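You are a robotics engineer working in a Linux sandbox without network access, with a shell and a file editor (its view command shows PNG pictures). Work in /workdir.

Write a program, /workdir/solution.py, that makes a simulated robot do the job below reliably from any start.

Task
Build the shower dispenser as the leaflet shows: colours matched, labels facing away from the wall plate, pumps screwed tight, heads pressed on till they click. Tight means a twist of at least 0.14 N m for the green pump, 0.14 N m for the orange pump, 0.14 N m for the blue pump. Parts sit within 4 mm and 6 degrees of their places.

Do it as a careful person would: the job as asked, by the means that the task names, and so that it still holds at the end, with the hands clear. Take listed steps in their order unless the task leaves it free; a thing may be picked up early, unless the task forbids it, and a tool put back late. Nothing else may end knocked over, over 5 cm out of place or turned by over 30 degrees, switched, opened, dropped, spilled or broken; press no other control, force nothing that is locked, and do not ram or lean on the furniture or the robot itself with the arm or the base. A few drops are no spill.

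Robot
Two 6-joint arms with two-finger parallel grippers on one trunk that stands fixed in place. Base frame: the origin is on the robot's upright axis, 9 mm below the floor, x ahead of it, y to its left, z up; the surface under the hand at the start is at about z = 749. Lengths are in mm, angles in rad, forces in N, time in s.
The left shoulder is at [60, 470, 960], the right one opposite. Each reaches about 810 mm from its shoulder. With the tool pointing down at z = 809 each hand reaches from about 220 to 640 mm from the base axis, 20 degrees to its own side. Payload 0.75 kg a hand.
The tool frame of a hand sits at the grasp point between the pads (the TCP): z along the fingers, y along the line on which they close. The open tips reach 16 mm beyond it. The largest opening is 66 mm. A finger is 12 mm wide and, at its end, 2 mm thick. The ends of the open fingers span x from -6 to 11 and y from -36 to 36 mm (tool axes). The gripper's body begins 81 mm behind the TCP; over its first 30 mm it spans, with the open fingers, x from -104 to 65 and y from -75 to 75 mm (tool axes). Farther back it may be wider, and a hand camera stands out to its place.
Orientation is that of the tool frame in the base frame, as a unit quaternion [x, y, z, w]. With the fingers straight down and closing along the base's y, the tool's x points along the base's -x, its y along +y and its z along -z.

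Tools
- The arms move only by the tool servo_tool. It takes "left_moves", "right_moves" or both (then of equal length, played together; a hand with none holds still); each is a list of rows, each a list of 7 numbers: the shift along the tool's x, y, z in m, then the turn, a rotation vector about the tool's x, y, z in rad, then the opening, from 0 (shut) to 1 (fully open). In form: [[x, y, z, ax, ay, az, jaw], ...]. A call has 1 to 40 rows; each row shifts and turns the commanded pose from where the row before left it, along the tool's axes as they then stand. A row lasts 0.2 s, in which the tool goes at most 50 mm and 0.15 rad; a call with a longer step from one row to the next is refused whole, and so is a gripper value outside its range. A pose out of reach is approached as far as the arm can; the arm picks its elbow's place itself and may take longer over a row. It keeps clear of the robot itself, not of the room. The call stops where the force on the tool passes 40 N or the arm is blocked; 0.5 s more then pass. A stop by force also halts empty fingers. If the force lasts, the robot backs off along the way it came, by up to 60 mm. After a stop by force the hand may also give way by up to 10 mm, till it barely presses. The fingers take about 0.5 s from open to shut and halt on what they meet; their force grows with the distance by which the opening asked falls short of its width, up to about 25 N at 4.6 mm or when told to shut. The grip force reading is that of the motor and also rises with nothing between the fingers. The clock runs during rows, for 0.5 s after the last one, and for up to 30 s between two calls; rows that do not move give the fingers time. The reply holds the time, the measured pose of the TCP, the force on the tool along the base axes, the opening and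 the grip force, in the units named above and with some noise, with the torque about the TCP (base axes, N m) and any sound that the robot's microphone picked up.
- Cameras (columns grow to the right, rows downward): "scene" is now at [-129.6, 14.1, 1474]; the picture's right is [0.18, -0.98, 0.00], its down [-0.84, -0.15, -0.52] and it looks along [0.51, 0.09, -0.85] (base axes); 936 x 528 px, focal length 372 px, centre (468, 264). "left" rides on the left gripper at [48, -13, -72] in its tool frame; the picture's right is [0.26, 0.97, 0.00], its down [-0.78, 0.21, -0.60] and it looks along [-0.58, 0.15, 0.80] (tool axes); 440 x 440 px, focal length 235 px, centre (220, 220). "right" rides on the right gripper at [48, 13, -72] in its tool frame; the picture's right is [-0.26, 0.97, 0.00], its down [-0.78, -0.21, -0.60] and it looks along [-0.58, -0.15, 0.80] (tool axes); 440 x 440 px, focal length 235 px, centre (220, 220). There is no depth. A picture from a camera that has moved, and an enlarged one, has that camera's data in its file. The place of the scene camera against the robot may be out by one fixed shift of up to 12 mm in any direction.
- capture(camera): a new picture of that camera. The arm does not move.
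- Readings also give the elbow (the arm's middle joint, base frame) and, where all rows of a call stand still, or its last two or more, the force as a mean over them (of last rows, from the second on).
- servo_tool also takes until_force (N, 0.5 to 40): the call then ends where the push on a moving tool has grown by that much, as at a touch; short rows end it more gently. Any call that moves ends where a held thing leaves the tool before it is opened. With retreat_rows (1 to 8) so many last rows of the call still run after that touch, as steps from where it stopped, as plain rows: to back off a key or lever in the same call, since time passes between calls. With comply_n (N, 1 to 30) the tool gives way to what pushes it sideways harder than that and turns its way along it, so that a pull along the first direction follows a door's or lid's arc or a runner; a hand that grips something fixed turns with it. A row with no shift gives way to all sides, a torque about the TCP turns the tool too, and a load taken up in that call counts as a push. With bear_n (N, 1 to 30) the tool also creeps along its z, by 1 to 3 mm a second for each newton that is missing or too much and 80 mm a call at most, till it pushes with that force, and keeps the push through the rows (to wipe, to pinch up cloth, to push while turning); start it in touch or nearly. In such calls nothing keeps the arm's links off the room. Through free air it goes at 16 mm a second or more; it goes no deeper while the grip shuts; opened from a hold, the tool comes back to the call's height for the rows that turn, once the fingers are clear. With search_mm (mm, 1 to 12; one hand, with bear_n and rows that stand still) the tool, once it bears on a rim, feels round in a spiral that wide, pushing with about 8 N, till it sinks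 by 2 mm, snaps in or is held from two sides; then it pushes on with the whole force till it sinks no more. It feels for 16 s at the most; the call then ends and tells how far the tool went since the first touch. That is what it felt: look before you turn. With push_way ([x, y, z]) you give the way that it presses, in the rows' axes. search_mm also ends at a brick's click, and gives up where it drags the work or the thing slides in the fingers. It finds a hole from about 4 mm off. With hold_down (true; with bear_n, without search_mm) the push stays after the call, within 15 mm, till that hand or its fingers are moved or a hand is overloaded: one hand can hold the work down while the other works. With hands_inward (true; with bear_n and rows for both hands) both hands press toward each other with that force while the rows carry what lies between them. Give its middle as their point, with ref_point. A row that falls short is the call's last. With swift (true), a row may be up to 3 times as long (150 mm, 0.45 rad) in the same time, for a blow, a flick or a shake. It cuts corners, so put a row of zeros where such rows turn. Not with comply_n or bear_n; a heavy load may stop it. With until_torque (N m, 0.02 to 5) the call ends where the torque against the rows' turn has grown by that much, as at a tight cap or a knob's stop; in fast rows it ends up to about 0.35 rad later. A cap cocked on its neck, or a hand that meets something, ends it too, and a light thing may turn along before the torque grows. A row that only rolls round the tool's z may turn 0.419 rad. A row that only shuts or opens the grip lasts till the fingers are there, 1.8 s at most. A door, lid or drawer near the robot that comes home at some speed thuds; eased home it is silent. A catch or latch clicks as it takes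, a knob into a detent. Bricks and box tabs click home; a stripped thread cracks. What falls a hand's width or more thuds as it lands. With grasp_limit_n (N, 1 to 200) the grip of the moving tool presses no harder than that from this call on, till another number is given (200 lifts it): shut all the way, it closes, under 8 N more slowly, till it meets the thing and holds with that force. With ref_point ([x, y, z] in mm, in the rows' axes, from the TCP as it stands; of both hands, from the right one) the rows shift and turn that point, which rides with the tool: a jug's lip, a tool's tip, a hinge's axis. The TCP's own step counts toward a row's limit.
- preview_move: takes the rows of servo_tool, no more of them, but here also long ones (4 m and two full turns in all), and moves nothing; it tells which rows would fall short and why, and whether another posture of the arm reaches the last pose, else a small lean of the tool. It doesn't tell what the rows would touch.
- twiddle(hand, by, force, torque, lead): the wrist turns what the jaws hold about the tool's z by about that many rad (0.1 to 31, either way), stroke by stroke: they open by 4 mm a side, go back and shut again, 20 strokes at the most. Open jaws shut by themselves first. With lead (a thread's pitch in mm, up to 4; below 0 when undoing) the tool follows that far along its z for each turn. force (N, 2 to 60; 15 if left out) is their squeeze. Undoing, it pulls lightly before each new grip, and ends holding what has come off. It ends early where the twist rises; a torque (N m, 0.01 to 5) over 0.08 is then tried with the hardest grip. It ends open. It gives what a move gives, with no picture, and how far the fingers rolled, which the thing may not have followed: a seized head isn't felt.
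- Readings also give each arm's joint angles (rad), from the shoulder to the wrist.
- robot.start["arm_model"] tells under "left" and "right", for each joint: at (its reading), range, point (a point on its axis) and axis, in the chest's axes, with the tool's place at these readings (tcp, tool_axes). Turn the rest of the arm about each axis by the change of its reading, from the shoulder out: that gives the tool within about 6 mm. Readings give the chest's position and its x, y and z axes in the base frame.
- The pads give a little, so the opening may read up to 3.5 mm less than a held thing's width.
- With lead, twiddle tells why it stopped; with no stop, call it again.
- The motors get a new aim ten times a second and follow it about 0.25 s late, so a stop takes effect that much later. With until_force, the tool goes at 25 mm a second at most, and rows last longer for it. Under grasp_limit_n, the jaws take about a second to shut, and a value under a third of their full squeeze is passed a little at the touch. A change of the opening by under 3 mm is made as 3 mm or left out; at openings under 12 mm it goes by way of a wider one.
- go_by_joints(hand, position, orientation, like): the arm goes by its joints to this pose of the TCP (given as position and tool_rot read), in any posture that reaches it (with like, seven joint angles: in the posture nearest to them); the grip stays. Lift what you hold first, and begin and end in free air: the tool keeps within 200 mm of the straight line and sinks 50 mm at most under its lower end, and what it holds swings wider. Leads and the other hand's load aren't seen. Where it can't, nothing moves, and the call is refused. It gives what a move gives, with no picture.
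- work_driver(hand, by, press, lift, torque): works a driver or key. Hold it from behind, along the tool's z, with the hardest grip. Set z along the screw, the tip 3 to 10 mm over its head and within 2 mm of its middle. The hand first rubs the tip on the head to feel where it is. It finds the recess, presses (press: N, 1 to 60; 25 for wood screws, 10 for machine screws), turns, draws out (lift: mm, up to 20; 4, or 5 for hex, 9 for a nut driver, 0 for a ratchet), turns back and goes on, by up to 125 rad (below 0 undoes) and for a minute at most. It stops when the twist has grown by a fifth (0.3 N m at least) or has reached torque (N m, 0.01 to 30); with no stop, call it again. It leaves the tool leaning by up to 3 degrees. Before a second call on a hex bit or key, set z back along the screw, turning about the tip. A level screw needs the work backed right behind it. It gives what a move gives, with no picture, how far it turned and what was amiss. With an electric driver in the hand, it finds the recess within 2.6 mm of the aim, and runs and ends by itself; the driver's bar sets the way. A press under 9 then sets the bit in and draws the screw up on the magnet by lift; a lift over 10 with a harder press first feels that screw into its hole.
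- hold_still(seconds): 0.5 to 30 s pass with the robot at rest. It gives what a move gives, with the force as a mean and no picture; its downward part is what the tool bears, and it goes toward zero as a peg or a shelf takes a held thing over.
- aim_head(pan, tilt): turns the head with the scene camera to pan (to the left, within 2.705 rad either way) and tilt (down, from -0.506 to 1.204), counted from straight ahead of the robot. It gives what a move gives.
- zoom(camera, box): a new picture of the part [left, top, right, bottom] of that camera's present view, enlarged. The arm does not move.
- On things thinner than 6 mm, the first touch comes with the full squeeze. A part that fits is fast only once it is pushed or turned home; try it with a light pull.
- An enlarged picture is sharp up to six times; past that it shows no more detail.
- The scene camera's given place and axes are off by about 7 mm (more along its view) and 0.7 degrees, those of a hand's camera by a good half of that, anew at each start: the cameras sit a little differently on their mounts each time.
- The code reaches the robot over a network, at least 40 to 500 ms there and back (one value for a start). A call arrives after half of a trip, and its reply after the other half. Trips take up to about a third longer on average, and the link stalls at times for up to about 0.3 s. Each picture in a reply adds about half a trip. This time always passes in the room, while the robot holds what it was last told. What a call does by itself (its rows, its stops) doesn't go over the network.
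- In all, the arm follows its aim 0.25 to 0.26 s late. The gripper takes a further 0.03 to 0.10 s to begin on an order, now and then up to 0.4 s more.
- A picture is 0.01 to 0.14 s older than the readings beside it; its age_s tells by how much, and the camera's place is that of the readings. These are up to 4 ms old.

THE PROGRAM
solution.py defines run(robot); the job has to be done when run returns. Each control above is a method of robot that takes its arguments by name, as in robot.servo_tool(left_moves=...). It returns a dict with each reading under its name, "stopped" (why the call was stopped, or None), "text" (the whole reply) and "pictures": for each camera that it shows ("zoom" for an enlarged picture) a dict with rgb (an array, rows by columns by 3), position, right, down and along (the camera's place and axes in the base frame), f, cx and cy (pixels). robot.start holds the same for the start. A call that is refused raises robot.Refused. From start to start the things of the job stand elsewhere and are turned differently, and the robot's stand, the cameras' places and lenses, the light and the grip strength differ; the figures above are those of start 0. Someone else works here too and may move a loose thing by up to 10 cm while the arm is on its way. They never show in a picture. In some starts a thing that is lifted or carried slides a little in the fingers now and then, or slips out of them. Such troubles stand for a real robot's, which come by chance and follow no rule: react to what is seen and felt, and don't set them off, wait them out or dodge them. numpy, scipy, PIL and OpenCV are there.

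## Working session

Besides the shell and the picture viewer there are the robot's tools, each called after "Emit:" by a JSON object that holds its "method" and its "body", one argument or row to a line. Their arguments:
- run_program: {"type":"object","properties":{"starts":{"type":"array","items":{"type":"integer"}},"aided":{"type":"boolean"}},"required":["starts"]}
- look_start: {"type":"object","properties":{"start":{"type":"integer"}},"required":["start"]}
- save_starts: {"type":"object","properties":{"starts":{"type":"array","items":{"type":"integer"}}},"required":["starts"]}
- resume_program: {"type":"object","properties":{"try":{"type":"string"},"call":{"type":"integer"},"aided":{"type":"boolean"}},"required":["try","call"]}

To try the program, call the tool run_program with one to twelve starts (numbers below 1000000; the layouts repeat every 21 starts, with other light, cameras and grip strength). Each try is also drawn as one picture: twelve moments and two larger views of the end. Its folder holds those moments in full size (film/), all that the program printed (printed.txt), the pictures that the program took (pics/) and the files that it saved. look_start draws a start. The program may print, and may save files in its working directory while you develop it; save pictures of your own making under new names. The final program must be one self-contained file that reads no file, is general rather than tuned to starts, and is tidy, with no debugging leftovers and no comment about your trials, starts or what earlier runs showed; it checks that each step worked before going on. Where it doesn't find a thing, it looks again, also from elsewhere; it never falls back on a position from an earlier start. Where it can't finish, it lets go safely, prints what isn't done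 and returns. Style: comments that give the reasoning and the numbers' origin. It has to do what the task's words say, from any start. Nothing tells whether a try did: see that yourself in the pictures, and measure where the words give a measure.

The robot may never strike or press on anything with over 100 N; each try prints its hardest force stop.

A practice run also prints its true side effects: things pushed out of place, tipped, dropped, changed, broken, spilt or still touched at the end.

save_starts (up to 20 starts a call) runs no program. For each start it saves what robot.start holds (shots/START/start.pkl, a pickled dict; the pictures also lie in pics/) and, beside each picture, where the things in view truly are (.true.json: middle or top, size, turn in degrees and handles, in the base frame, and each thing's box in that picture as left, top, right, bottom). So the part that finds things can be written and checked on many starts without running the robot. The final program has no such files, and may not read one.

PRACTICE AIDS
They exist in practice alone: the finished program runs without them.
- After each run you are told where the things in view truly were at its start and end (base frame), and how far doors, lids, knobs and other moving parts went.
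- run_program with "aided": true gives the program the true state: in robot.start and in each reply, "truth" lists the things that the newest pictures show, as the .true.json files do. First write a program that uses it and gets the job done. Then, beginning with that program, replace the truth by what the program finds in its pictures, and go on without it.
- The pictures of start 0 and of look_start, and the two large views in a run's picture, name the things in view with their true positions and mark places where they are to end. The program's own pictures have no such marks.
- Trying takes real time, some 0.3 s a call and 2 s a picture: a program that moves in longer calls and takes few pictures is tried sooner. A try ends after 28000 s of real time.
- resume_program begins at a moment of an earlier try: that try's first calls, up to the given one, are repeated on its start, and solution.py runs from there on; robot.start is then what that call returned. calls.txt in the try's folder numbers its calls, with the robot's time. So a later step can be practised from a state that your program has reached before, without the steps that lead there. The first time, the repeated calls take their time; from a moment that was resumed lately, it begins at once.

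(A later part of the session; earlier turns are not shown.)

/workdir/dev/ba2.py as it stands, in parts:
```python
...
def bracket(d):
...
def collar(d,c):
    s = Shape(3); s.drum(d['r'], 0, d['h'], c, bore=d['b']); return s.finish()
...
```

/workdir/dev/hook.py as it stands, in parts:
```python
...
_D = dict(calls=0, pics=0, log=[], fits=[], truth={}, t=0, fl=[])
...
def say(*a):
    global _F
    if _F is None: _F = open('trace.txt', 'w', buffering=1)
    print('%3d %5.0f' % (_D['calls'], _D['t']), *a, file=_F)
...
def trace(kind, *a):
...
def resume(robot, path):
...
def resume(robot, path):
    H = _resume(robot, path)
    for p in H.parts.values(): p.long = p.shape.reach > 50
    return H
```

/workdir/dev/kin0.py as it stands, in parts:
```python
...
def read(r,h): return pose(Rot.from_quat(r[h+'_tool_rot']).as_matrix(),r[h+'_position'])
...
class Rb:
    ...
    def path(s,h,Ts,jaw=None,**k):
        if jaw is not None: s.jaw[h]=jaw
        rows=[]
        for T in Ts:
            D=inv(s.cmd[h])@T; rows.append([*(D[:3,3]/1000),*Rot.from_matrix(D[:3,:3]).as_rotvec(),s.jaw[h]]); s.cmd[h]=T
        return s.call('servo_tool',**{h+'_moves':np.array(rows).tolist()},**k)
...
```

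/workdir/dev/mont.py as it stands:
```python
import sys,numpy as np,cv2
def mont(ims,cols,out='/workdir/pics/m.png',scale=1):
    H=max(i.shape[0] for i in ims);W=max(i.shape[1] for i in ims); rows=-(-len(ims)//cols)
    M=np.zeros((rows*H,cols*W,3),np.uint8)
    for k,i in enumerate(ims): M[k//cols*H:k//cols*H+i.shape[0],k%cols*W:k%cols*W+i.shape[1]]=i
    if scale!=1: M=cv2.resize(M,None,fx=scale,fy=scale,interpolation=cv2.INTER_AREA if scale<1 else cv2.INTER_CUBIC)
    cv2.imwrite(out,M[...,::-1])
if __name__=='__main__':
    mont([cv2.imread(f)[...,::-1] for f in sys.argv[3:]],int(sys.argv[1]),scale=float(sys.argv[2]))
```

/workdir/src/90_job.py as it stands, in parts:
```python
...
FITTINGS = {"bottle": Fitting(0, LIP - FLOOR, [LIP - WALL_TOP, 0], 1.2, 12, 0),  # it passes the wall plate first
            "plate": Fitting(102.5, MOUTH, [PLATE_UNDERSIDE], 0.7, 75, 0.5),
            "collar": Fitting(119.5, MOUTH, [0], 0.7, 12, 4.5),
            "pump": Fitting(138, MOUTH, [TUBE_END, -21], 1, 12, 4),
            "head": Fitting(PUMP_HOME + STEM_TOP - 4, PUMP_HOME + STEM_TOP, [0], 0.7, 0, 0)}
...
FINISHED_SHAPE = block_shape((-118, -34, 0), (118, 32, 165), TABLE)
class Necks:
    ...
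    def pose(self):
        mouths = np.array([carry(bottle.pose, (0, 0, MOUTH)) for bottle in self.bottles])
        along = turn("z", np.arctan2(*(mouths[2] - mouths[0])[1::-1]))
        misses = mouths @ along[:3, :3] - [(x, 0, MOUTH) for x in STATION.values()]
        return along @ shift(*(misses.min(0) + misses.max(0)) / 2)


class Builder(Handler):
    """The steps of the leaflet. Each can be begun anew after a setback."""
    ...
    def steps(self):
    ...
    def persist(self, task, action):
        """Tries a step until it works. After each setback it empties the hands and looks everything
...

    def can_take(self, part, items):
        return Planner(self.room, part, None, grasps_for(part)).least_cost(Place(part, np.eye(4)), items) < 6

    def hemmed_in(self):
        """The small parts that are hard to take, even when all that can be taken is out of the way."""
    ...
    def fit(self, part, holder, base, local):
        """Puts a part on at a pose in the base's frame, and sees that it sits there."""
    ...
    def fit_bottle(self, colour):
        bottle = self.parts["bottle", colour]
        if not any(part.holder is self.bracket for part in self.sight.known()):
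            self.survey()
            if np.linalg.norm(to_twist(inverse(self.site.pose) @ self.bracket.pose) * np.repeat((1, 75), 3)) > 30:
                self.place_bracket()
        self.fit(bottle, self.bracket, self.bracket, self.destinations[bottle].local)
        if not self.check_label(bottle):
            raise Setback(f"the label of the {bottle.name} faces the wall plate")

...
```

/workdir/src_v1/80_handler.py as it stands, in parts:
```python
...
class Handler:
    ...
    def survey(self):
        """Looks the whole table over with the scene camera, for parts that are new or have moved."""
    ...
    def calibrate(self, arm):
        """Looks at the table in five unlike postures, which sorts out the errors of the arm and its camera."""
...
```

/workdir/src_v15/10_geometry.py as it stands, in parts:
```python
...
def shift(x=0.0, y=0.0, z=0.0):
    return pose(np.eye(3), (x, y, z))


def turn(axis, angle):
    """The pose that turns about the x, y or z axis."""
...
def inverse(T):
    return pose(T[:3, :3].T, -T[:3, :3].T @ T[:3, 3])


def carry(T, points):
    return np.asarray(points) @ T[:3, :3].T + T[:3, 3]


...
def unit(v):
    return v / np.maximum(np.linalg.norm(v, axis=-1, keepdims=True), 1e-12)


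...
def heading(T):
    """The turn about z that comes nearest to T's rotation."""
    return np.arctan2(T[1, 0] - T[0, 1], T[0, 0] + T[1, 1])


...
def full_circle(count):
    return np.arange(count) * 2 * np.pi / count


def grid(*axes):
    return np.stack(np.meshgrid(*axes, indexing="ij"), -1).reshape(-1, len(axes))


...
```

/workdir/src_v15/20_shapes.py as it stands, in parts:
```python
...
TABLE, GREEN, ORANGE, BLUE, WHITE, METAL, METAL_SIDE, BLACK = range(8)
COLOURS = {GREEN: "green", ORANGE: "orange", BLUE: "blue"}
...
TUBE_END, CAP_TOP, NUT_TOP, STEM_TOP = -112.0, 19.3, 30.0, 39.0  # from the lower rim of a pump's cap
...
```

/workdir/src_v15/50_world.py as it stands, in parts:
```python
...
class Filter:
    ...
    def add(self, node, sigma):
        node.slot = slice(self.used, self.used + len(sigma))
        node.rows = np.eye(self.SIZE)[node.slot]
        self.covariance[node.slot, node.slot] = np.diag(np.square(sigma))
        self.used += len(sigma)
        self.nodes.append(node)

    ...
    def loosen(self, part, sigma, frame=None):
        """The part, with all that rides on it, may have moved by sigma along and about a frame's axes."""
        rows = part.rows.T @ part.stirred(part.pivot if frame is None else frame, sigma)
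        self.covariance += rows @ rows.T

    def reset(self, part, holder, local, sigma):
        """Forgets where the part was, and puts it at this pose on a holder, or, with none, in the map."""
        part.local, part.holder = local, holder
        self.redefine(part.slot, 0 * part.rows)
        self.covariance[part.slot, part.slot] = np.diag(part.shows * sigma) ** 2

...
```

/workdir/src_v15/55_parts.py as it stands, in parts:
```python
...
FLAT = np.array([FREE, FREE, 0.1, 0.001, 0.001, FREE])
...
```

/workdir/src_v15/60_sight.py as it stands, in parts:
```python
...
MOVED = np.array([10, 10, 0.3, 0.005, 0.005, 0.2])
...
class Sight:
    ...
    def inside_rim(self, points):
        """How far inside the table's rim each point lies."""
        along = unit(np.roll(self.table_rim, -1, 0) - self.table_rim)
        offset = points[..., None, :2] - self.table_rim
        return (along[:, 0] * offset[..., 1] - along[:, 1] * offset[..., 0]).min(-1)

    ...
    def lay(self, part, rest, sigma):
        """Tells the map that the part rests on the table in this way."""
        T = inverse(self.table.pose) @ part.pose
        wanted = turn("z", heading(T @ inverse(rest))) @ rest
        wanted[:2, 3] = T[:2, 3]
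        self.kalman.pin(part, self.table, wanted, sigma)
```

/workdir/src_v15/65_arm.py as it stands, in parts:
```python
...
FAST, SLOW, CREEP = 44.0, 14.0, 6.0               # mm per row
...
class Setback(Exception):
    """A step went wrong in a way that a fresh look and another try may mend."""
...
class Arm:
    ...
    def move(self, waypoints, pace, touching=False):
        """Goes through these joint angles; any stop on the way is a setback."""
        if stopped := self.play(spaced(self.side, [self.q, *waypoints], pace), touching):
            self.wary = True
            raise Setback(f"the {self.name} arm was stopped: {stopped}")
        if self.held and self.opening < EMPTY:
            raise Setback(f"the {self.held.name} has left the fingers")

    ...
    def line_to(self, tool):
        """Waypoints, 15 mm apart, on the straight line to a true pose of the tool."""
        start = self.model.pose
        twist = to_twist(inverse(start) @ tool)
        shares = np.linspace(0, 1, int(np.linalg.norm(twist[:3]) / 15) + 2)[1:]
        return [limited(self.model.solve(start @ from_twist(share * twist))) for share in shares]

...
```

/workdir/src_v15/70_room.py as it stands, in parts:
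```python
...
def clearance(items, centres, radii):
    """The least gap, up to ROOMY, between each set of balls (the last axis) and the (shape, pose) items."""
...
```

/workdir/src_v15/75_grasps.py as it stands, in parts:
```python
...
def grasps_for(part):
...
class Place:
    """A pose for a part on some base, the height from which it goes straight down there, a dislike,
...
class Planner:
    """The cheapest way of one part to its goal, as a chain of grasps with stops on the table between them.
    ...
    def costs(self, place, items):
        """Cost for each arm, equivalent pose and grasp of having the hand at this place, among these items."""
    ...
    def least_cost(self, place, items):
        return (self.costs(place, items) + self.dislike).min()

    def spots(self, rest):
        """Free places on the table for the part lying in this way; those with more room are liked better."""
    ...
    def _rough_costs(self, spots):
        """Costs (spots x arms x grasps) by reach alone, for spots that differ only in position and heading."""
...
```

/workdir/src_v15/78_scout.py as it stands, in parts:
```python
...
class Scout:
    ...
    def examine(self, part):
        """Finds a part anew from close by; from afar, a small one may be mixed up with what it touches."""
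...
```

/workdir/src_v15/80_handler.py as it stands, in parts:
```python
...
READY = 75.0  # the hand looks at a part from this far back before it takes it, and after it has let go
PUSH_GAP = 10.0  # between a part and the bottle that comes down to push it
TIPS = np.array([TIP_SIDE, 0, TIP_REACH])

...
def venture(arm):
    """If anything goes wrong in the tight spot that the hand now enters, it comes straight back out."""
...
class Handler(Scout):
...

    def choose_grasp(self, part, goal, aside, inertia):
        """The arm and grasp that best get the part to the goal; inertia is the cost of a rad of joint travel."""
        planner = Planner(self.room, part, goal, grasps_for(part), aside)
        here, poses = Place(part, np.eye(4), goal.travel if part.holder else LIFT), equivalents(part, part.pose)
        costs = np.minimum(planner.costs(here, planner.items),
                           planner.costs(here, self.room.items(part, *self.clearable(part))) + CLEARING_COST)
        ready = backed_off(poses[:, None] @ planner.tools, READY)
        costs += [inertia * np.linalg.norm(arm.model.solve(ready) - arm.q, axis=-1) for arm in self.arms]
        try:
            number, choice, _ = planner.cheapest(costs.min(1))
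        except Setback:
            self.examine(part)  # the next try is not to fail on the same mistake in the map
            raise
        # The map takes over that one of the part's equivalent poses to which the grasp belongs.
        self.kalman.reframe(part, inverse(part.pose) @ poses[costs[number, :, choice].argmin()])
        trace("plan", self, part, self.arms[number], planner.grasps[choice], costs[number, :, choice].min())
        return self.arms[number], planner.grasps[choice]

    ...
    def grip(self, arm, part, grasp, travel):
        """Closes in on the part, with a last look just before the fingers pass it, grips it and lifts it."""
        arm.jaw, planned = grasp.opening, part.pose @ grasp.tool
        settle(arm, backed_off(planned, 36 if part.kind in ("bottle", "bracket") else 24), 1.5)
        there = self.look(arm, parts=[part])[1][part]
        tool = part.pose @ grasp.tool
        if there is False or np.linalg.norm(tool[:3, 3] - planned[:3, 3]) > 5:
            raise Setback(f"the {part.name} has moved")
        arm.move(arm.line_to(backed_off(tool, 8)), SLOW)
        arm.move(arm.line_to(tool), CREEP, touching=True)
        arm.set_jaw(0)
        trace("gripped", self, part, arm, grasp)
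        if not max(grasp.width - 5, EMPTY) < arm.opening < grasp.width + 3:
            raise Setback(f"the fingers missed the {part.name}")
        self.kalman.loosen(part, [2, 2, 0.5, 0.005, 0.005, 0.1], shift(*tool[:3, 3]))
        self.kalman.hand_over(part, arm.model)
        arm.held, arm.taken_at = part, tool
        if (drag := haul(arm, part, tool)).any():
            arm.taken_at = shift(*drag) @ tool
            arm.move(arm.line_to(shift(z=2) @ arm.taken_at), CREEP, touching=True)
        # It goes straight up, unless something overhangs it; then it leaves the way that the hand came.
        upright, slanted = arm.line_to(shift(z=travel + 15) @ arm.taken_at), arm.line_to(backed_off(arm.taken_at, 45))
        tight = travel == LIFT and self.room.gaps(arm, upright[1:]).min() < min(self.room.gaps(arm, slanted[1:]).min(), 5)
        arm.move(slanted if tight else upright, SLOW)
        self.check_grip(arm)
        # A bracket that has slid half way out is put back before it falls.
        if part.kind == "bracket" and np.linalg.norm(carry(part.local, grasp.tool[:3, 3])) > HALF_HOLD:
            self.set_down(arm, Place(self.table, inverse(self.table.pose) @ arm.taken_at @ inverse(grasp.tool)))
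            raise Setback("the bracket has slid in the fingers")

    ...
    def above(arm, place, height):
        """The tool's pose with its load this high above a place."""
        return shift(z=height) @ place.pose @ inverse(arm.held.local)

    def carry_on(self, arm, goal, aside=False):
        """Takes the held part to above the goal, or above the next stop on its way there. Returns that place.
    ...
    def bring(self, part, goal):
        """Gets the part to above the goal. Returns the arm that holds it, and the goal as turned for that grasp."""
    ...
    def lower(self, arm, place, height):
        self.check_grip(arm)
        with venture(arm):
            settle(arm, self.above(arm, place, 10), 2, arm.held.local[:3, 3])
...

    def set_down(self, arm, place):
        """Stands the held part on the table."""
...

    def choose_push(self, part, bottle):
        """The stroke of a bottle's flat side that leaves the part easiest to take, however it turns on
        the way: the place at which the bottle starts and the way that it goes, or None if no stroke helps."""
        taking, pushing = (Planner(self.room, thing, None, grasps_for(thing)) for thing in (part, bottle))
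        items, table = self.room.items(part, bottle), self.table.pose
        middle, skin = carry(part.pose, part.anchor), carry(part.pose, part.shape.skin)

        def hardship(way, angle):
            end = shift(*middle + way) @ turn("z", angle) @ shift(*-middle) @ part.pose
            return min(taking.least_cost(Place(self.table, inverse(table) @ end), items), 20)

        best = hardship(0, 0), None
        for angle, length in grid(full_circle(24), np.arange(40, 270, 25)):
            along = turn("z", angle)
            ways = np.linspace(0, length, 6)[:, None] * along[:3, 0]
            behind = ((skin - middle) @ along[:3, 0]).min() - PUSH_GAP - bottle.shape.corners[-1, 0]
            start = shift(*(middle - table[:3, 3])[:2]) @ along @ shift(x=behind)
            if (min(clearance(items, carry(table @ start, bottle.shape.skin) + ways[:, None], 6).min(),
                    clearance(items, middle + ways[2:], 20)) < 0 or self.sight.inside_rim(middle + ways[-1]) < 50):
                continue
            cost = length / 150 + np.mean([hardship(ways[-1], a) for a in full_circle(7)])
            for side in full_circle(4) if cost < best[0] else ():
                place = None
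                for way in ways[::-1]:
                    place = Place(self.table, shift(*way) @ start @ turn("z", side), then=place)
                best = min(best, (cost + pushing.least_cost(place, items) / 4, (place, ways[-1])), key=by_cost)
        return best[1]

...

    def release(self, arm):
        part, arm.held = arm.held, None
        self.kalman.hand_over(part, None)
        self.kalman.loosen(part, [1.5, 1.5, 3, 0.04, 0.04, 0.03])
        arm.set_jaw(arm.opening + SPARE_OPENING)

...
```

View /workdir/pics/m.png

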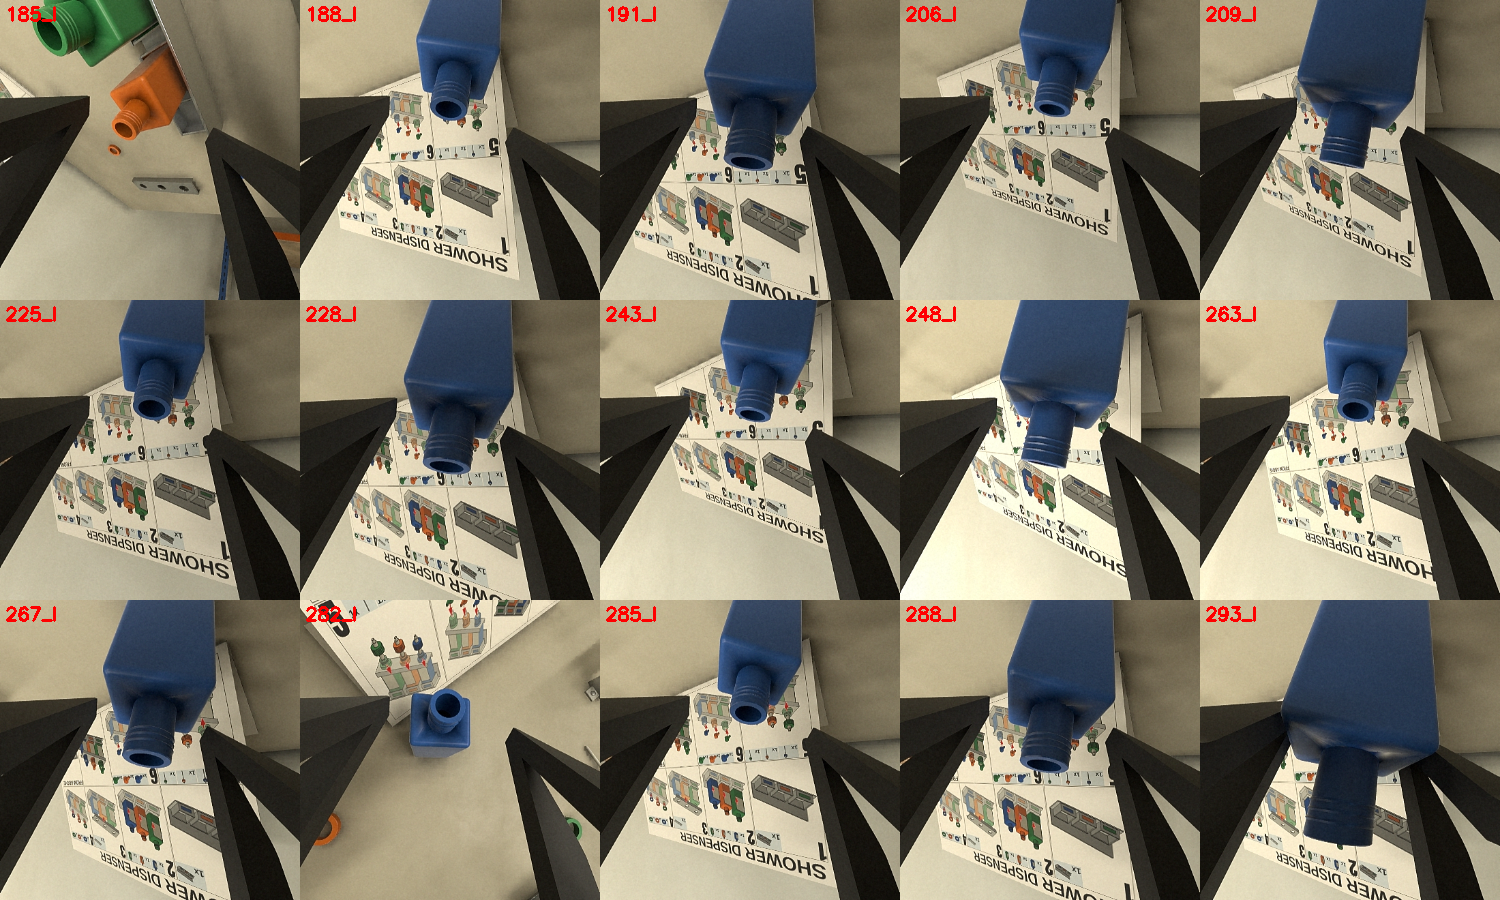

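```bash
cd /workdir && sed -n '1,36p;80,200p' src/78_scout.py
```

```text
# ---------------------------------------------------------------------------------------------
# Finding the parts and keeping track of them
# ---------------------------------------------------------------------------------------------

def facing(arm, waist, radius, height, tilt=0.0, swing=0.0, roll=0.0):
    """Joint angles with the tool at a radius from the shoulder, tilted outwards from straight down."""
    tool = (shift(60, -470 * arm.side, height) @ turn("z", arm.side * waist) @ shift(x=radius)
            @ turn("z", arm.side * swing) @ turn("y", np.pi - tilt) @ turn("z", arm.side * roll))
    return joints_for(arm.side, tool)


class Scout:
    """Takes the cameras to where they are needed. Only one arm is out over the table at a time."""

    def __init__(self, robot):
        self.kalman = Filter()
        self.sight = Sight(robot, self.kalman)
        self.parts, self.table = self.sight.parts, self.sight.table
        self.bracket, self.plate = self.parts["bracket", METAL], self.parts["plate", METAL]
        self.arms = [Arm(robot, self.kalman, name) for name in ("left", "right")]
        self.room = Room(self.sight, self.arms)
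        self.lost = set()  # parts that are not where the map has them

    def park(self, arm):
        """Takes the arm out to its own side, clear of the work and of the scene camera's view."""
        parked = facing(arm, -0.62, 295, 1060)
        if abs(arm.q - parked)[:3].max() > 0.1:
            arm.hurry(self.room.route(arm, parked))

    def travel(self, arm, q):
        for other in self.arms:
            if other is not arm:
                self.park(other)
        arm.hurry(self.room.route(arm, limited(q)))

            picture, verdicts = self.look(arm)
            for part in self.parts.values():
                if verdicts.get(part, False) is False:
                    self.sight.find(arm.camera, picture, part, part.rests[:1])

    def view(self, points, distance, shunned=()):
        """Takes a hand to where its camera sees most of these points, away from the shunned eyes. Returns the arm."""
        middle, options = points.mean(0), []
        attitudes = np.array([turn("z", a) @ turn("y", np.pi - tilt) @ turn("z", roll)
                              for a, tilt, roll in grid(full_circle(12), (0.1, 0.45, 0.8), full_circle(8))])
        for arm, farther in itertools.product(self.arms, (0, 60, 130)):
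            # The middle is to show above the fingertips, a quarter of the way down the picture.
            tools, ahead = attitudes.copy(), carry(arm.camera.local, (distance + farther) * unit(np.array([0, -0.35, 1])))
            tools[:, :3, 3] = middle - tools[:, :3, :3] @ ahead
            q = arm.model.solve(tools)
            costs = strain(q) + 0.5 * np.linalg.norm((q - arm.q) * (2, 1, 1, 1, 1, 0.6), axis=1) + farther / 25
            options += [(costs[k], arm, tools[k]) for k in np.flatnonzero(within_range(q))]
        balls, items, best = hand_balls(FULL_OPENING), self.room.items(), (np.inf, None, None)
        for cost, arm, tool in sorted(options, key=by_cost):
            eye, centres = tool @ arm.camera.local, carry(tool, balls[:, :3])
            cost += sum(6 * np.exp(-np.linalg.norm(eye[:3, 3] - old) / (0.5 * distance)) for old in shunned)
            if (cost < best[0] and (centres[:, 2] - balls[:, 3]).min() > self.table.pose[2, 3] + 25
                    and clearance(items, centres, balls[:, 3]) > 25):
                seen = arm.camera.framed(carry(inverse(eye), points)) & self.sight.unhidden(eye[:3, 3], points)
                best = min(best, (cost + 10 * (1 - seen.mean()), arm, tool), key=by_cost)
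        _, arm, tool = best
        if arm is None:
            raise Setback("no hand can get a view")
        arm.jaw = FULL_OPENING
        self.travel(arm, arm.model.solve(tool))
        return arm

    def search(self, part):
        """Looks for a part that is not in the map or is lost: with the scene camera, and then from close by,
        first where its colour shows unexplained, where it was last, and where that camera cannot see."""
        sight = self.sight
        camera, picture = sight.scene, self.survey()
        points = carry(self.table.pose @ sight.front, grid(np.r_[185:230:15, 230:740:30], np.arange(-660, 661, 30), [12]))
        # The deck hides 60 mm of the table from the scene camera, and no hand gets behind the leaflet.
        points = points[(sight.inside_rim(points + (60, 0, 0)) > 0)
                        & (clearance(self.room.items(part), points[:, None], 0) > 0)
                        & (clearance(sight.fixtures(), points[:, None] + (0, 0, 90), 0) > 0)]
        apart = np.linalg.norm(points[:, None] - points, axis=2)
        odds, unseen, eyes = np.where(sight.unhidden(camera.pose[:3, 3], points, part), 0.1, 1), np.ones(len(points)), []
        odds += part.known * np.exp(-np.linalg.norm((points - part.pose[:3, 3])[:, :2], axis=1) / 80)
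        while (part in self.lost or not part.known) and len(eyes) < 16:
            for clue in sight.clues(camera, picture, part):
                odds += 10 * np.exp(-np.linalg.norm(points - clue, axis=1) / 25)
            nearby = apart[(np.exp(-apart / 50) @ (odds * unseen)).argmax()] < 80
            likeliest = points[np.argsort(-odds * unseen * nearby)[:8]]
            unseen[nearby] *= 0.4
            trace("say", "SEARCH", part.name, likeliest.mean(0))
            try:
                arm = self.view(likeliest, 210, eyes)
            except Setback:
                eyes.append(likeliest[0])
                continue
            camera, picture = arm.camera, self.look(arm)[0]
            eyes.append(camera.pose[:3, 3])
            unseen[camera.framed(carry(inverse(camera.pose), points)) & sight.unhidden(eyes[-1], points, part)] *= 0.4
            if (sight.find(camera, picture, part, part.rests)
                    or any(sight.find(camera, sight.picture(camera, clue + part.shape.reach * 1.5 * CUBE), part, part.rests)
                           for clue in sight.clues(camera, picture, part)[:2])):
                self.lost.discard(part)
        if part in self.lost or not part.known:
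            part.known &= part.long  # a small part may be under another, which it is not to keep from being taken
            raise Setback(f"the {part.name} is nowhere to be seen")

    def examine(self, part):
        """Finds a part anew from close by; from afar, a small one may be mixed up with what it touches."""
        arm = self.view(carry(part.pose, part.shape.skin), 150 + part.shape.reach)
        pictures = self.look(arm)[0], self.sight.picture(arm.camera, part.surroundings(35))
        if any(self.sight.find(arm.camera, picture, part, part.rests) for picture in pictures[::-1]):
            self.lost.discard(part)
        else:
            self.lost.add(part)
            self.search(part)

    def confirm(self, arm, part):
        """Looks for the part where the hand expects it, and failing that all over the picture."""
        picture, verdicts = self.look(arm, [part])
        if verdicts[part] or self.look(arm, [part], part.surroundings(12))[1][part]:
            return True
        if not self.sight.find(arm.camera, picture, part, part.rests):
            self.lost.add(part)
            raise Setback(f"the {part.name} is not where it was")
        return False
```

```bash
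cd /workdir && cat src/55_parts.py; grep -n "def pump_shape" -B3 -A14 src/20_shapes.py; grep -n "def rack_shape" -A12 src/20_shapes.py; grep -n "def collar_shape" -A5 src/20_shapes.py; grep -n "def hand_balls" -A22 src/*.py | cut -d- -f3-
```

```text
# ---------------------------------------------------------------------------------------------
# The things on the table
# ---------------------------------------------------------------------------------------------

# Standard deviations of a thing's pose about a way of resting, along and about the table's axes.
FLAT = np.array([FREE, FREE, 0.1, 0.001, 0.001, FREE])
PROPPED = np.array([FREE, FREE, 10, 0.2, 0.2, FREE])


def resting(shape, rotation):
    """The shape so turned, with its lowest point on the table."""
    return shift(z=-carry(rotation, shape.skin)[:, 2].min()) @ rotation


class Part(Body):
    """rests lists the ways the part can lie on the table, the usual one first."""

    def __init__(self, kalman, kind, material, shape, rests=(np.eye(4),), anchor=None):
        super().__init__(kalman, np.eye(4), np.zeros(6))
        self.kind, self.material, self.shape = kind, material, shape
        self.name = f"{COLOURS[material]} {kind}" if material in COLOURS else kind
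        self.rests = [resting(shape, rotation) for rotation in rests]
        self.anchor = shape.middle if anchor is None else np.array(anchor)  # the middle of its coloured patch
        self.round = kind in ("collar", "pump")
        self.long = shape.reach > 50  # enough to swing round in the fingers by its own weight
        self.shows = np.r_[np.ones(5), 0 if self.round else 1]
        self.known, self.movable = False, kind != "rack"  # the rack is bolted down

    def without_spin(self, covariance):
        """No picture shows a round part's turn about its axis, so that turn is kept as it is."""
        return covariance * np.outer(self.shows, self.shows)

    def stirred(self, frame, sigma):
        """A root of the covariance that comes of moving it by sigma along and about a frame's axes."""
        return self.shows[:, None] * adjoint(inverse(self.pose) @ frame) * sigma

    @property
    def in_hand(self):
        return isinstance(self.holder, ArmModel)

    @property
    def footing(self):
        """The lowest part of the stack that it sits on."""
        return self.holder.footing if isinstance(self.holder, Part) else self

    @property
    def pivot(self):
        """The frame about which it moves unseen: the hand that holds it, or the map's axes on its own axis."""
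        if self.in_hand:
            return self.holder.pose @ shift(TIP_SIDE, 0, 10)
        return shift(*carry(self.pose, self.anchor * (0, 0, 1)))

    @property
    def item(self):
        return self.shape, self.pose

    def surroundings(self, margin):
        """The corners, in the map, of a box round the part."""
        return carry(self.pose, self.shape.corners + margin * CUBE)


def make_parts(kalman):
    """All things, large before small: what is found early explains the patches that it covers."""
    on_side = [turn("y", np.pi / 2) @ turn("z", a) for a in full_circle(4)]
    parts = [Part(kalman, "bottle", c, bottle_shape(c), [np.eye(4), *on_side]) for c in COLOURS]
    parts += [Part(kalman, "rack", WHITE, rack_shape(), anchor=(0, 0, 120)),
              Part(kalman, "bracket", METAL, bracket_shape(), [np.eye(4), turn("x", -np.pi / 2)]),  # or on its back
              Part(kalman, "plate", METAL, plate_shape())]
    # A pump lies on its cap and the end of its tube, which slopes it by 0.13 rad.
    parts += [Part(kalman, "pump", c, pump_shape(c), [turn("y", np.pi / 2 - 0.13)], (0, 0, 10)) for c in COLOURS]
    parts += [Part(kalman, "collar", c, collar_shape(c), [np.eye(4), on_side[0]]) for c in COLOURS]
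    # A head that has fallen over lies on its side, rolled by 0.2 rad onto its spout, or on its top.
    fallen = [turn("y", side * np.pi / 2) @ turn("z", side * 0.2) for side in (-1, 1)] + [turn("y", np.pi)]
    parts += [Part(kalman, "head", c, head_shape(c), [np.eye(4), *fallen]) for c in COLOURS]
    return {(part.kind, part.material): part for part in parts}

187-    return s.finish()
188-
189-
190:def pump_shape(colour):
191-    s = Shape(3)
192-    s.drum(17.2, 0, CAP_TOP, colour, rounding=1)
193-    s.drum(7, CAP_TOP, NUT_TOP, WHITE)
194-    s.drum(3.95, NUT_TOP, STEM_TOP, WHITE, rounding=0.7, rims=(False, True))
195-    s.drum(6.85, -18, 0, WHITE, rims=(False, False))
196-    s.drum(2.2, TUBE_END, -31, WHITE, rounding=1, rims=(False, False))
197-    return s.finish()
198-
199-
200-def head_shape(colour):
201-    s = Shape(2.5)
202-    s.drum(10.9, 0, HEAD_TOP, colour, rounding=1.5)
203-    s.box((-3.9, -33.9, 11.8), (3.9, -9, 17.7), colour, rounding=1.5)
204-    return s.finish()
207:def rack_shape():
208-    s = Shape(7)
209-    for (x0, x1), x in zip(((-90, -30), (-30, 30), (30, 90)), (-60, 0, 60)):
210-        s.box((x0, -23, 121), (x1, 23, 127), WHITE, hole=(x, 8.7), edges=False)
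211-    for x, foot in ((-90, -112), (84, 90)):
212-        s.box((x, -23, 0), (x + 6, 23, 121), WHITE, edges=False)
213-        s.box((foot, -12, 0), (foot + 22, 12, 6), WHITE, edges=False)
214-    s.rectangle(-90, -23, 90, 23, 127)
215-    return s.finish()
216-
217-
218-def deck_shape():
219-    """The robot's own slab, in the base frame, with the feet of its two arms."""
184:def collar_shape(colour):
185-    s = Shape(3)
186-    s.drum(19, 0, COLLAR_TOP, colour, bore=12.6)
187-    return s.finish()
188-
189-
src/20_shapes.py:234:def hand_balls(opening):
    """Balls (x, y, z, radius in the tool's frame) that cover the hand, with a margin that grows from the tips."""
    balls = [(x, y, -103, 31) for x in (-12, 12) for y in (-54, -18, 18, 54)]
    balls += [(54, -14, -80, 21), (54, 14, -80, 21), (-80, 0, -120, 39), (0, 0, -150, 40), (0, 0, -195, 42)]
    # A finger is a wedge, 12 x 2 at its tip and 62 x 24 at 64 mm behind it.
    for back, across, side in itertools.product((1, 5, 10, 16, 23, 31, 40, 51, 64), np.linspace(-1, 1, 4), (-1, 1)):
        radius = 0.85 + 0.2 * back
        balls.append((TIP_SIDE + across * (5 + 0.25 * back), side * (opening / 2 + radius), TIP_REACH - back, radius))
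    return np.array(balls, float)
```

```bash
cd /workdir && python3 - <<'E'
import cv2,numpy as np
ims=[cv2.resize(cv2.imread(f'runs/111_start279/pics/{n}.png'),(440,440)) for n in ('301_right','314_right','390_right')]
cv2.imwrite('pics/m.png',np.hstack(ims))
E
cat dev/lib.py | head -40; cat > dev/t29.py <<'E'
import sys; sys.path.insert(0,'/workdir/dev')
import glob
src=''.join(open(f).read() for f in sorted(glob.glob('/workdir/src/*.py')))+open('/workdir/dev/hook.py').read()
exec(src)
H=resume(None,'103_start258/state_039.pkl')
for p in H.parts.values():
    if p.kind in('rack','bracket','collar'): print(p.name,p.pose[:3,3],np.degrees(heading(p.pose)))
E
python3 dev/t29.py
```

```text
import glob,sys,pickle,time,types
sys.path.insert(0,'/workdir/dev')
from mont import mont
TR=[]
def trace(*a):
    if a[0]=='raw': a[1].bal=a[2]
    else: TR.append(a)
for _f in sorted(glob.glob('/workdir/src/*.py')): exec(compile(open(_f).read(),_f,'exec'))
np.set_printoptions(precision=1,suppress=True,linewidth=200)
COL={'shampoo':1,'conditioner':2,'body':3,'green':1,'orange':2,'blue':3,'dispenser':METAL,'neck':METAL}
def tkey(t):
    w=t['name'].split(); return w[-1],(WHITE if w[-1]=='leaflet' else COL[w[0]])
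def terr(part,t):
    T=part.pose; c=carry(T,part.shape.middle); return np.r_[c-t['centre'],0 if part.round else (np.degrees(heading(T))-t['yaw']+(90 if part.kind=='plate' else 180))%(180 if part.kind=='plate' else 360)-(90 if part.kind=='plate' else 180),np.degrees(lean(T))-t['tilt']]
def rgb_of(pic):
    L,G,O,B,_=pic.signals; l=np.exp(L); g=l+G*2/3; r=g+O; b=l+B*2/3
    return np.clip(255*(np.clip(np.dstack([r,g,b])-.04,0,9)*[.56,.54,.49])**.8,0,255).astype(np.uint8)
def overlay(sight,cam,pic,sc=1,parts=None):
    im=to_im(pic,sc)
    for p in parts or sight.known():
        o=Outline(pic,p.shape,inverse(cam.pose)@p.pose,sight._others(cam,p))
        for u,v in (o.pixels+.5)*sc-.5: cv2.circle(im,(int(round(u*8)),int(round(v*8))),6,(255,0,255),-1,cv2.LINE_AA,3)
    return im
class Replay:
    def __init__(s,log): s.log=log; s.i=0; s.start=log[0][2]
    def __getattr__(s,n):
        def f(**k):
            while s.log[s.i][0]!=n: s.i+=1
            s.i+=1; return s.log[s.i-1][2]
        return f

SHAPES={k:p.shape for k,p in make_parts(Filter()).items()}
def load(run):
    run=sorted(glob.glob(f'/workdir/runs/*{run}'))[-1]; return run,pickle.load(open(run+'/log.pkl','rb'))
def load_pic(run,f):
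    bal=cv2.imread(f"{run}/bal/{f['pic']}.png").astype(np.float32)/120; a=f['args']
    if len(a)==2 and f.get('cam','scene')!='scene': a=(*a,FG[f['cam']])
    p=Picture(bal,*a); p.bal=bal; return p
_st=pickle.load(open('/workdir/shots/0/start.pkl','rb'))
FG={h:Arm(types.SimpleNamespace(start=_st,capture=lambda camera:_st),Filter(),h).camera.fingers(66) for h in('left','right')}
rack [ 473.6 -292.5  732.4] 91.10128259188254
bracket [378.5 -82.5 732.6] 83.97363760881794
green collar [342.8 309.3 732.6] -4.929827108532752e-07
orange collar [518.  205.7 732.6] 1.9157938331243983e-05
blue collar [473.6 -18.5 732.7] -4.391159837218685e-06
```

View /workdir/pics/m.png

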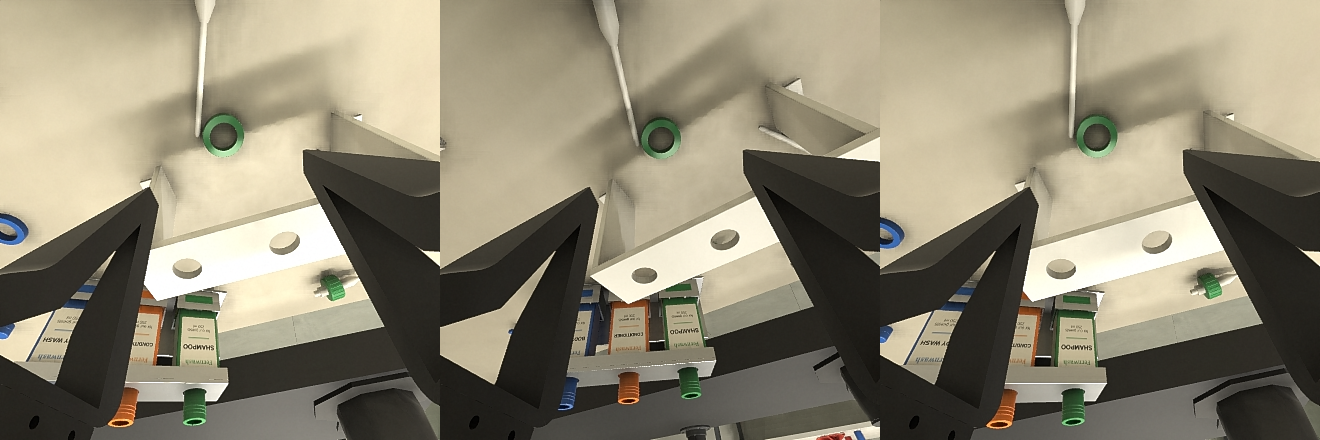

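```bash
cd /workdir && grep -n "TUBE_END" src/20_shapes.py | head -2; cat > dev/t29.py <<'E'
import sys; sys.path.insert(0,'/workdir/dev')
import glob
src=''.join(open(f).read() for f in sorted(glob.glob('/workdir/src/*.py')))+open('/workdir/dev/hook.py').read()
exec(src)
H=resume(None,'103_start258/state_039.pkl')
for p in H.parts.values(): p.local=shift(53,-55)@p.local
rack,col,pump=H.parts['rack',WHITE],H.parts['collar',1],H.parts['pump',1]
pump.local=shift(305-344,-477+174)@pump.local
items=H.room.items(*[p for p in H.parts.values() if p is not rack]); table=H.table.pose
P=Planner(H.room,pump,None,grasps_for(pump)); C=Planner(H.room,col,None,grasps_for(col))
lying=np.isfinite(P._rough_costs(P.spots(pump.rests[0])[::7]).min((0,1)))
print(rack.pose[:2,3])
for y in (-290,-330,-380):
  for x in range(500,620,15):
    col.local=shift(x,y,table[2,3]); out=[]
    for l in (0,.2,.42):
        best=np.inf
        for a in full_circle(12)[:12 if l else 1]:
            T=shift(x,y,table[2,3])@turn('z',a)@turn('y',l)@shift(z=-TUBE_END)
            if clearance(items,carry(T,pump.shape.skin)+np.array([[[0,0,0]],[[0,0,15]],[[0,0,30]],[[0,0,45]]]),6).min()<0: continue
            best=min(best,(P.costs(Place(H.table,inverse(table)@T),items)+P.dislike)[...,lying].min())
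        out.append(best)
    print(x,y,'take %.1f'%C.least_cost(Place(col,np.eye(4)),items),np.array(out))
E
python3 dev/t29.py
```

```text
15:TUBE_END, CAP_TOP, NUT_TOP, STEM_TOP = -112.0, 19.3, 30.0, 39.0  # from the lower rim of a pump's cap
196:    s.drum(2.2, TUBE_END, -31, WHITE, rounding=1, rims=(False, False))
[ 526.6 -347.5]
500 -290 take 4.4 [inf  1.  0.]
515 -290 take inf [inf inf  0.]
530 -290 take inf [inf inf 0.6]
545 -290 take inf [inf inf 0.3]
560 -290 take inf [inf 0.4 0.2]
575 -290 take inf [2.5 0.3 0.3]
590 -290 take inf [0.6 0.3 0.2]
605 -290 take inf [0.5 0.3 0.2]
500 -330 take 1.9 [inf 0.9 0. ]
515 -330 take 1.9 [inf inf  0.]
530 -330 take 9.4 [inf inf  1.]
545 -330 take inf [inf inf 0.3]
560 -330 take inf [inf 0.6 0.2]
575 -330 take inf [2.8 0.3 0.3]
590 -330 take inf [0.7 0.3 0.2]
605 -330 take 8.9 [0.5 0.3 0.2]
500 -380 take 1.6 [inf 0.8 0. ]
515 -380 take 2.1 [inf inf  0.]
530 -380 take 8.6 [inf inf 1.2]
545 -380 take inf [inf inf 0.3]
560 -380 take inf [inf 0.8 0.2]
575 -380 take inf [3.3 0.3 0.2]
590 -380 take inf [1.  0.2 0.2]
605 -380 take 5.8 [0.5 0.2 0.2]
```

```bash
cd /workdir && python3 - <<'E'
import sys,re; sys.path.insert(0,'dev'); from sub import sub
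s=open('src/80_handler.py').read()
a=s.index('    def choose_push(self'); b=s.index('    def release(self')
new='''    def choose_push(self, part, pusher):
        """The stroke that leaves the part easiest to take, however it turns on the way: the place at which
        the pusher starts and the way that it goes, or None if no stroke helps."""
        taking, pushing = (Planner(self.room, thing, None, grasps_for(thing)) for thing in (part, pusher))
        items, table = self.room.items(part, pusher), self.table.pose
        middle, skin = carry(part.pose, part.anchor), carry(part.pose, part.shape.skin)
        spot = shift(*(middle - table[:3, 3])[:2])

        def hardship(way, angle):
            end = shift(*middle + way) @ turn("z", angle) @ shift(*-middle) @ part.pose
            return min(taking.least_cost(Place(self.table, inverse(table) @ end), items), 20)

        def starts(along):
            if pusher.kind == "pump":
                return [spot @ turn("z", a) @ turn("y", HOOK_LEAN) @ shift(z=-TUBE_END) for a in full_circle(12)]
            behind = ((skin - middle) @ along[:3, 0]).min() - PUSH_GAP - pusher.shape.corners[-1, 0]
            return [spot @ along @ shift(x=behind) @ turn("z", side) for side in full_circle(4)]

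        best = hardship(0, 0), None
        for angle, length in grid(full_circle(24), np.arange(40, 270, 25)):
            along = turn("z", angle)
            ways = np.linspace(0, length, 6)[:, None] * along[:3, 0]
            if clearance(items, middle + ways[2:], 20) < 0 or self.sight.inside_rim(middle + ways[-1]) < 50:
                continue
            cost = length / 150 + np.mean([hardship(ways[-1], a) for a in full_circle(1 if part.kind == "collar" else 7)])
            for start in starts(along) if cost < best[0] else ():
                if clearance(items, carry(table @ start, pusher.shape.skin) + ways[:, None], 6).min() < 0:
                    continue
                place = None
                for way in ways[::-1]:
                    place = Place(self.table, shift(*way) @ start, then=place)
                best = min(best, (cost + pushing.least_cost(place, items) / 4, (place, ways[-1])), key=by_cost)
        return best[1]

    def push_free(self, part):
        """Gets a part into the open with what reaches lower than the fingers: a bottle's flat side, or, once
        the bottles are built in, a pump's tube hooked into a collar. Returns whether it did."""
        loose = self.sight.loose()
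        pushers = [thing for thing in loose if thing.kind == "bottle"]
        if not pushers and part.kind == "collar":
            pushers = [thing for thing in loose if thing.kind == "pump" and self.can_take(thing, self.room.items(*loose))]
        pusher = min(pushers, key=lambda thing: np.linalg.norm((thing.pose - part.pose)[:3, 3]), default=None)
        if not (push := pusher and self.choose_push(part, pusher)):
            return False
        start, stroke = push
        trace("say", "NUDGE", part.name, part.pose[:2, 3], stroke, pusher.name, start.pose[:3, 2] * 10)
        arm, place = self.bring(pusher, start)
        self.lower(arm, place, 3)
        self.lost.add(part)
        end = shift(*stroke) @ self.above(arm, place, 3)
        with venture(arm):
            arm.move(arm.line_to(end), CREEP, touching=True)
        self.kalman.reset(part, None, shift(*stroke - PUSH_GAP * unit(stroke)) @ part.pose, MOVED)
        arm.move(arm.line_to(shift(z=35) @ shift(*-15 * unit(stroke)) @ end), SLOW)
        self.set_down(arm, self.carry_on(arm, self.destinations[pusher], aside=True))
        self.examine(part)
        return True

'''
open('src/80_handler.py','w').write(s[:a]+new+s[b:])
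sub('src/80_handler.py','''PUSH_GAP = 10.0  # between a part and the bottle that comes down to push it
''','''PUSH_GAP = 10.0  # between a part and what comes down to push it; a tube has that much play in a collar
HOOK_LEAN = 0.42  # the lean of a pump whose tube ends under the middle of the rack while its cap clears the edge
''')
sub('src/90_job.py','''    def can_take(self, part, items):
        return Planner(self.room, part, None, grasps_for(part)).least_cost(Place(part, np.eye(4)), items) < 6

''','')
sub('src/80_handler.py','''    def choose_grasp(self''','''    def can_take(self, part, items):
        return Planner(self.room, part, None, grasps_for(part)).least_cost(Place(part, np.eye(4)), items) < 6

    def choose_grasp(self''')
sub('src/90_job.py','''        bottle = self.parts["bottle", colour]
        self.fit(self.parts["collar", colour], bottle, bottle, shift(z=FITTINGS["collar"].seat))
''','''        bottle, collar = self.parts["bottle", colour], self.parts["collar", colour]
        if collar not in self.lost and collar in self.hemmed_in():  # one that falls can roll anywhere
            self.push_free(collar)
        self.fit(collar, bottle, bottle, shift(z=FITTINGS["collar"].seat))
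''')
sub('src/80_handler.py','''            raise Setback(f"the fingers missed the {part.name}")
        self.kalman.loosen(part, [2, 2, 0.5''','''            if part.kind == "bottle" and part.holder is None:  # nearly square, it may be a quarter turn off in the map
                self.lost.add(part)
            raise Setback(f"the fingers missed the {part.name}")
        self.kalman.loosen(part, [2, 2, 0.5''')
E
cat > dev/t30.py <<'E'
import sys; sys.path.insert(0,'/workdir/dev')
import glob
d=sys.argv[1]
src=''.join(open(f).read() for f in sorted(glob.glob(f'/workdir/{d}/*.py')))+open('/workdir/dev/hook.py').read()
exec(src)
for tr in sorted(glob.glob('/workdir/runs/10[023]_*/trace.txt')):
    if 'NUDGE' not in open(tr).read(): continue
    st=sorted(glob.glob(tr.replace('trace.txt','state_*')))[0]
    H=resume(None,st[len('/workdir/runs/'):]); t=time.time(); hem=H.hemmed_in(); t1=time.time()-t
    for p in hem:
        b=min((x for x in H.sight.loose() if x.kind=='bottle'),key=lambda x:np.linalg.norm((x.pose-p.pose)[:3,3]))
        t=time.time(); r=H.choose_push(p,b); print(st[14:26],p.name,r and (r[0].pose[:2,3],r[1]),'%.1f %.1f'%(t1,time.time()-t))
E
python3 dev/t30.py src_v15; python3 dev/t30.py src; sed -n 1,200p src/70_room.py | grep -n "def \|margin" | head -30
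```

```text
100_start224 green pump (array([ 726.7, -163.5]), array([-95. , 164.5,   0. ])) 0.3 14.7
100_start225 orange head (array([ 620. , -450.5]), array([ -29.8, -111.1,    0. ])) 0.3 7.8
102_start241 blue head (array([ 611.5, -293.6]), array([  -0., -240.,    0.])) 0.3 8.0
102_start242 blue head (array([668.6, -83. ]), array([-190.,    0.,    0.])) 0.3 8.8
102_start245 green pump (array([ 729.4, -166.1]), array([-95. , 164.5,   0. ])) 0.3 14.4
102_start246 orange head (array([ 622. , -453.4]), array([ -29.8, -111.1,    0. ])) 0.3 7.7
103_start254 orange head (array([ 590.8, -121.5]), array([  55.6, -207.7,    0. ])) 0.3 4.2
103_start259 green pump (array([ 679.6, -224.5]), array([ -49.2, -183.5,    0. ])) 0.3 22.6
103_start259 blue head (array([ 679.7, -146.1]), array([-165.,    0.,    0.])) 0.3 7.7
100_start224 green pump (array([ 726.7, -163.5]), array([-95. , 164.5,   0. ])) 0.4 19.6
100_start225 orange head (array([ 620. , -450.5]), array([ -29.8, -111.1,    0. ])) 0.3 12.9
102_start241 blue head (array([ 611.5, -293.6]), array([  -0., -240.,    0.])) 0.3 13.6
102_start242 blue head (array([668.6, -83. ]), array([-190.,    0.,    0.])) 0.3 11.2
102_start245 green pump (array([ 729.4, -166.1]), array([-95. , 164.5,   0. ])) 0.4 20.0
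102_start246 orange head (array([ 622. , -453.4]), array([ -29.8, -111.1,    0. ])) 0.3 12.6
103_start254 orange head (array([ 590.8, -121.5]), array([  55.6, -207.7,    0. ])) 0.3 8.6
103_start259 green pump (array([ 679.6, -224.5]), array([ -49.2, -183.5,    0. ])) 0.3 34.2
103_start259 blue head (array([ 679.7, -146.1]), array([-165.,    0.,    0.])) 0.3 7.7
10:def clearance(items, centres, radii):
24:def raised(q, angle):
32:    def __init__(self, sight, arms):
36:    def items(self, *ignored):
39:    def gaps(self, arm, path):
51:    def _squeeze(self, arm, waypoints):
61:    def _easiest(self, arm, ways):
70:    def _out_from_under(self, arm, q):
78:    def route(self, arm, goal):
84:        def position(q):
87:        def arches(a, b):
```

```bash
cd /workdir && python3 - <<'E'
import sys,re; sys.path.insert(0,'dev'); from sub import sub
sub('src/80_handler.py','''            cost = length / 150 + np.mean([hardship(ways[-1], a) for a in full_circle(1 if part.kind == "collar" else 7)])
            for start in starts(along) if cost < best[0] else ():
                if clearance(items, carry(table @ start, pusher.shape.skin) + ways[:, None], 6).min() < 0:
                    continue
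''','''            clear = [start for start in starts(along)
                     if clearance(items, carry(table @ start, pusher.shape.skin) + ways[:, None], 6).min() > 0]
            cost = length / 150 + np.mean([hardship(ways[-1], a) for a in turns]) if clear else np.inf
            for start in clear if cost < best[0] else ():
''')
sub('src/80_handler.py','''        spot = shift(*(middle - table[:3, 3])[:2])
''','''        spot, turns = shift(*(middle - table[:3, 3])[:2]), full_circle(1 if part.kind == "collar" else 7)
''')
E
python3 dev/t30.py src | cut -c1-110; cat > dev/e_tmp.py <<'E'

def experiment(robot):
    H = Builder(robot); _D['calls'] = 356; _D['G'] = np.eye(4)
    H.survey()
    def place():
        off = H.parts['collar', 3].pose[:3, 3] - (527, -74, 0)
        T = shift(*off + (360, -159, 0)) @ turn('z', np.radians(60))
        H.bracket.known = True; H.kalman.reset(H.bracket, None, T, [4, 4, 3, .01, .01, .03]); H.sight.lay(H.bracket, np.eye(4), FLAT)
        H.site.local = inverse(H.table.pose) @ H.bracket.pose; H.bracket.movable = False
        H.room.reserved = [(H.bracket, (FINISHED_SHAPE, H.site.pose))]
        for p in [H.parts['bottle', c] for c in COLOURS] + [H.plate]:
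            p.known = True; H.kalman.reset(p, H.bracket, H.destinations[p].local, [.7, .7, .4, .008, .008, .02]); H.seated.add(p); H.lost.discard(p)
    place()
    for arm in H.arms[::-1]: H.calibrate(arm)
    place(); H.survey()
    for p in H.parts.values(): say(p.name, p.known, p.pose[:3, 3])
    trace('stage', H, 'set')
    for s in H.steps()[7:8]: H.persist(*s)
E
python3 dev/build.py dev/e_tmp.py
```

```text
100_start224 green pump (array([ 726.7, -163.5]), array([-95. , 164.5,   0. ])) 0.3 16.5
100_start225 orange head (array([ 620. , -450.5]), array([ -29.8, -111.1,    0. ])) 0.3 8.2
102_start241 blue head (array([ 611.5, -293.6]), array([  -0., -240.,    0.])) 0.3 8.1
102_start242 blue head (array([668.6, -83. ]), array([-190.,    0.,    0.])) 0.3 8.3
102_start245 green pump (array([ 729.4, -166.1]), array([-95. , 164.5,   0. ])) 0.3 14.2
102_start246 orange head (array([ 622. , -453.4]), array([ -29.8, -111.1,    0. ])) 0.3 8.3
103_start254 orange head (array([ 590.8, -121.5]), array([  55.6, -207.7,    0. ])) 0.3 4.5
103_start259 green pump (array([ 679.6, -224.5]), array([ -49.2, -183.5,    0. ])) 0.3 22.7
103_start259 blue head (array([ 679.7, -146.1]), array([-165.,    0.,    0.])) 0.3 6.1
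2993 lines
```

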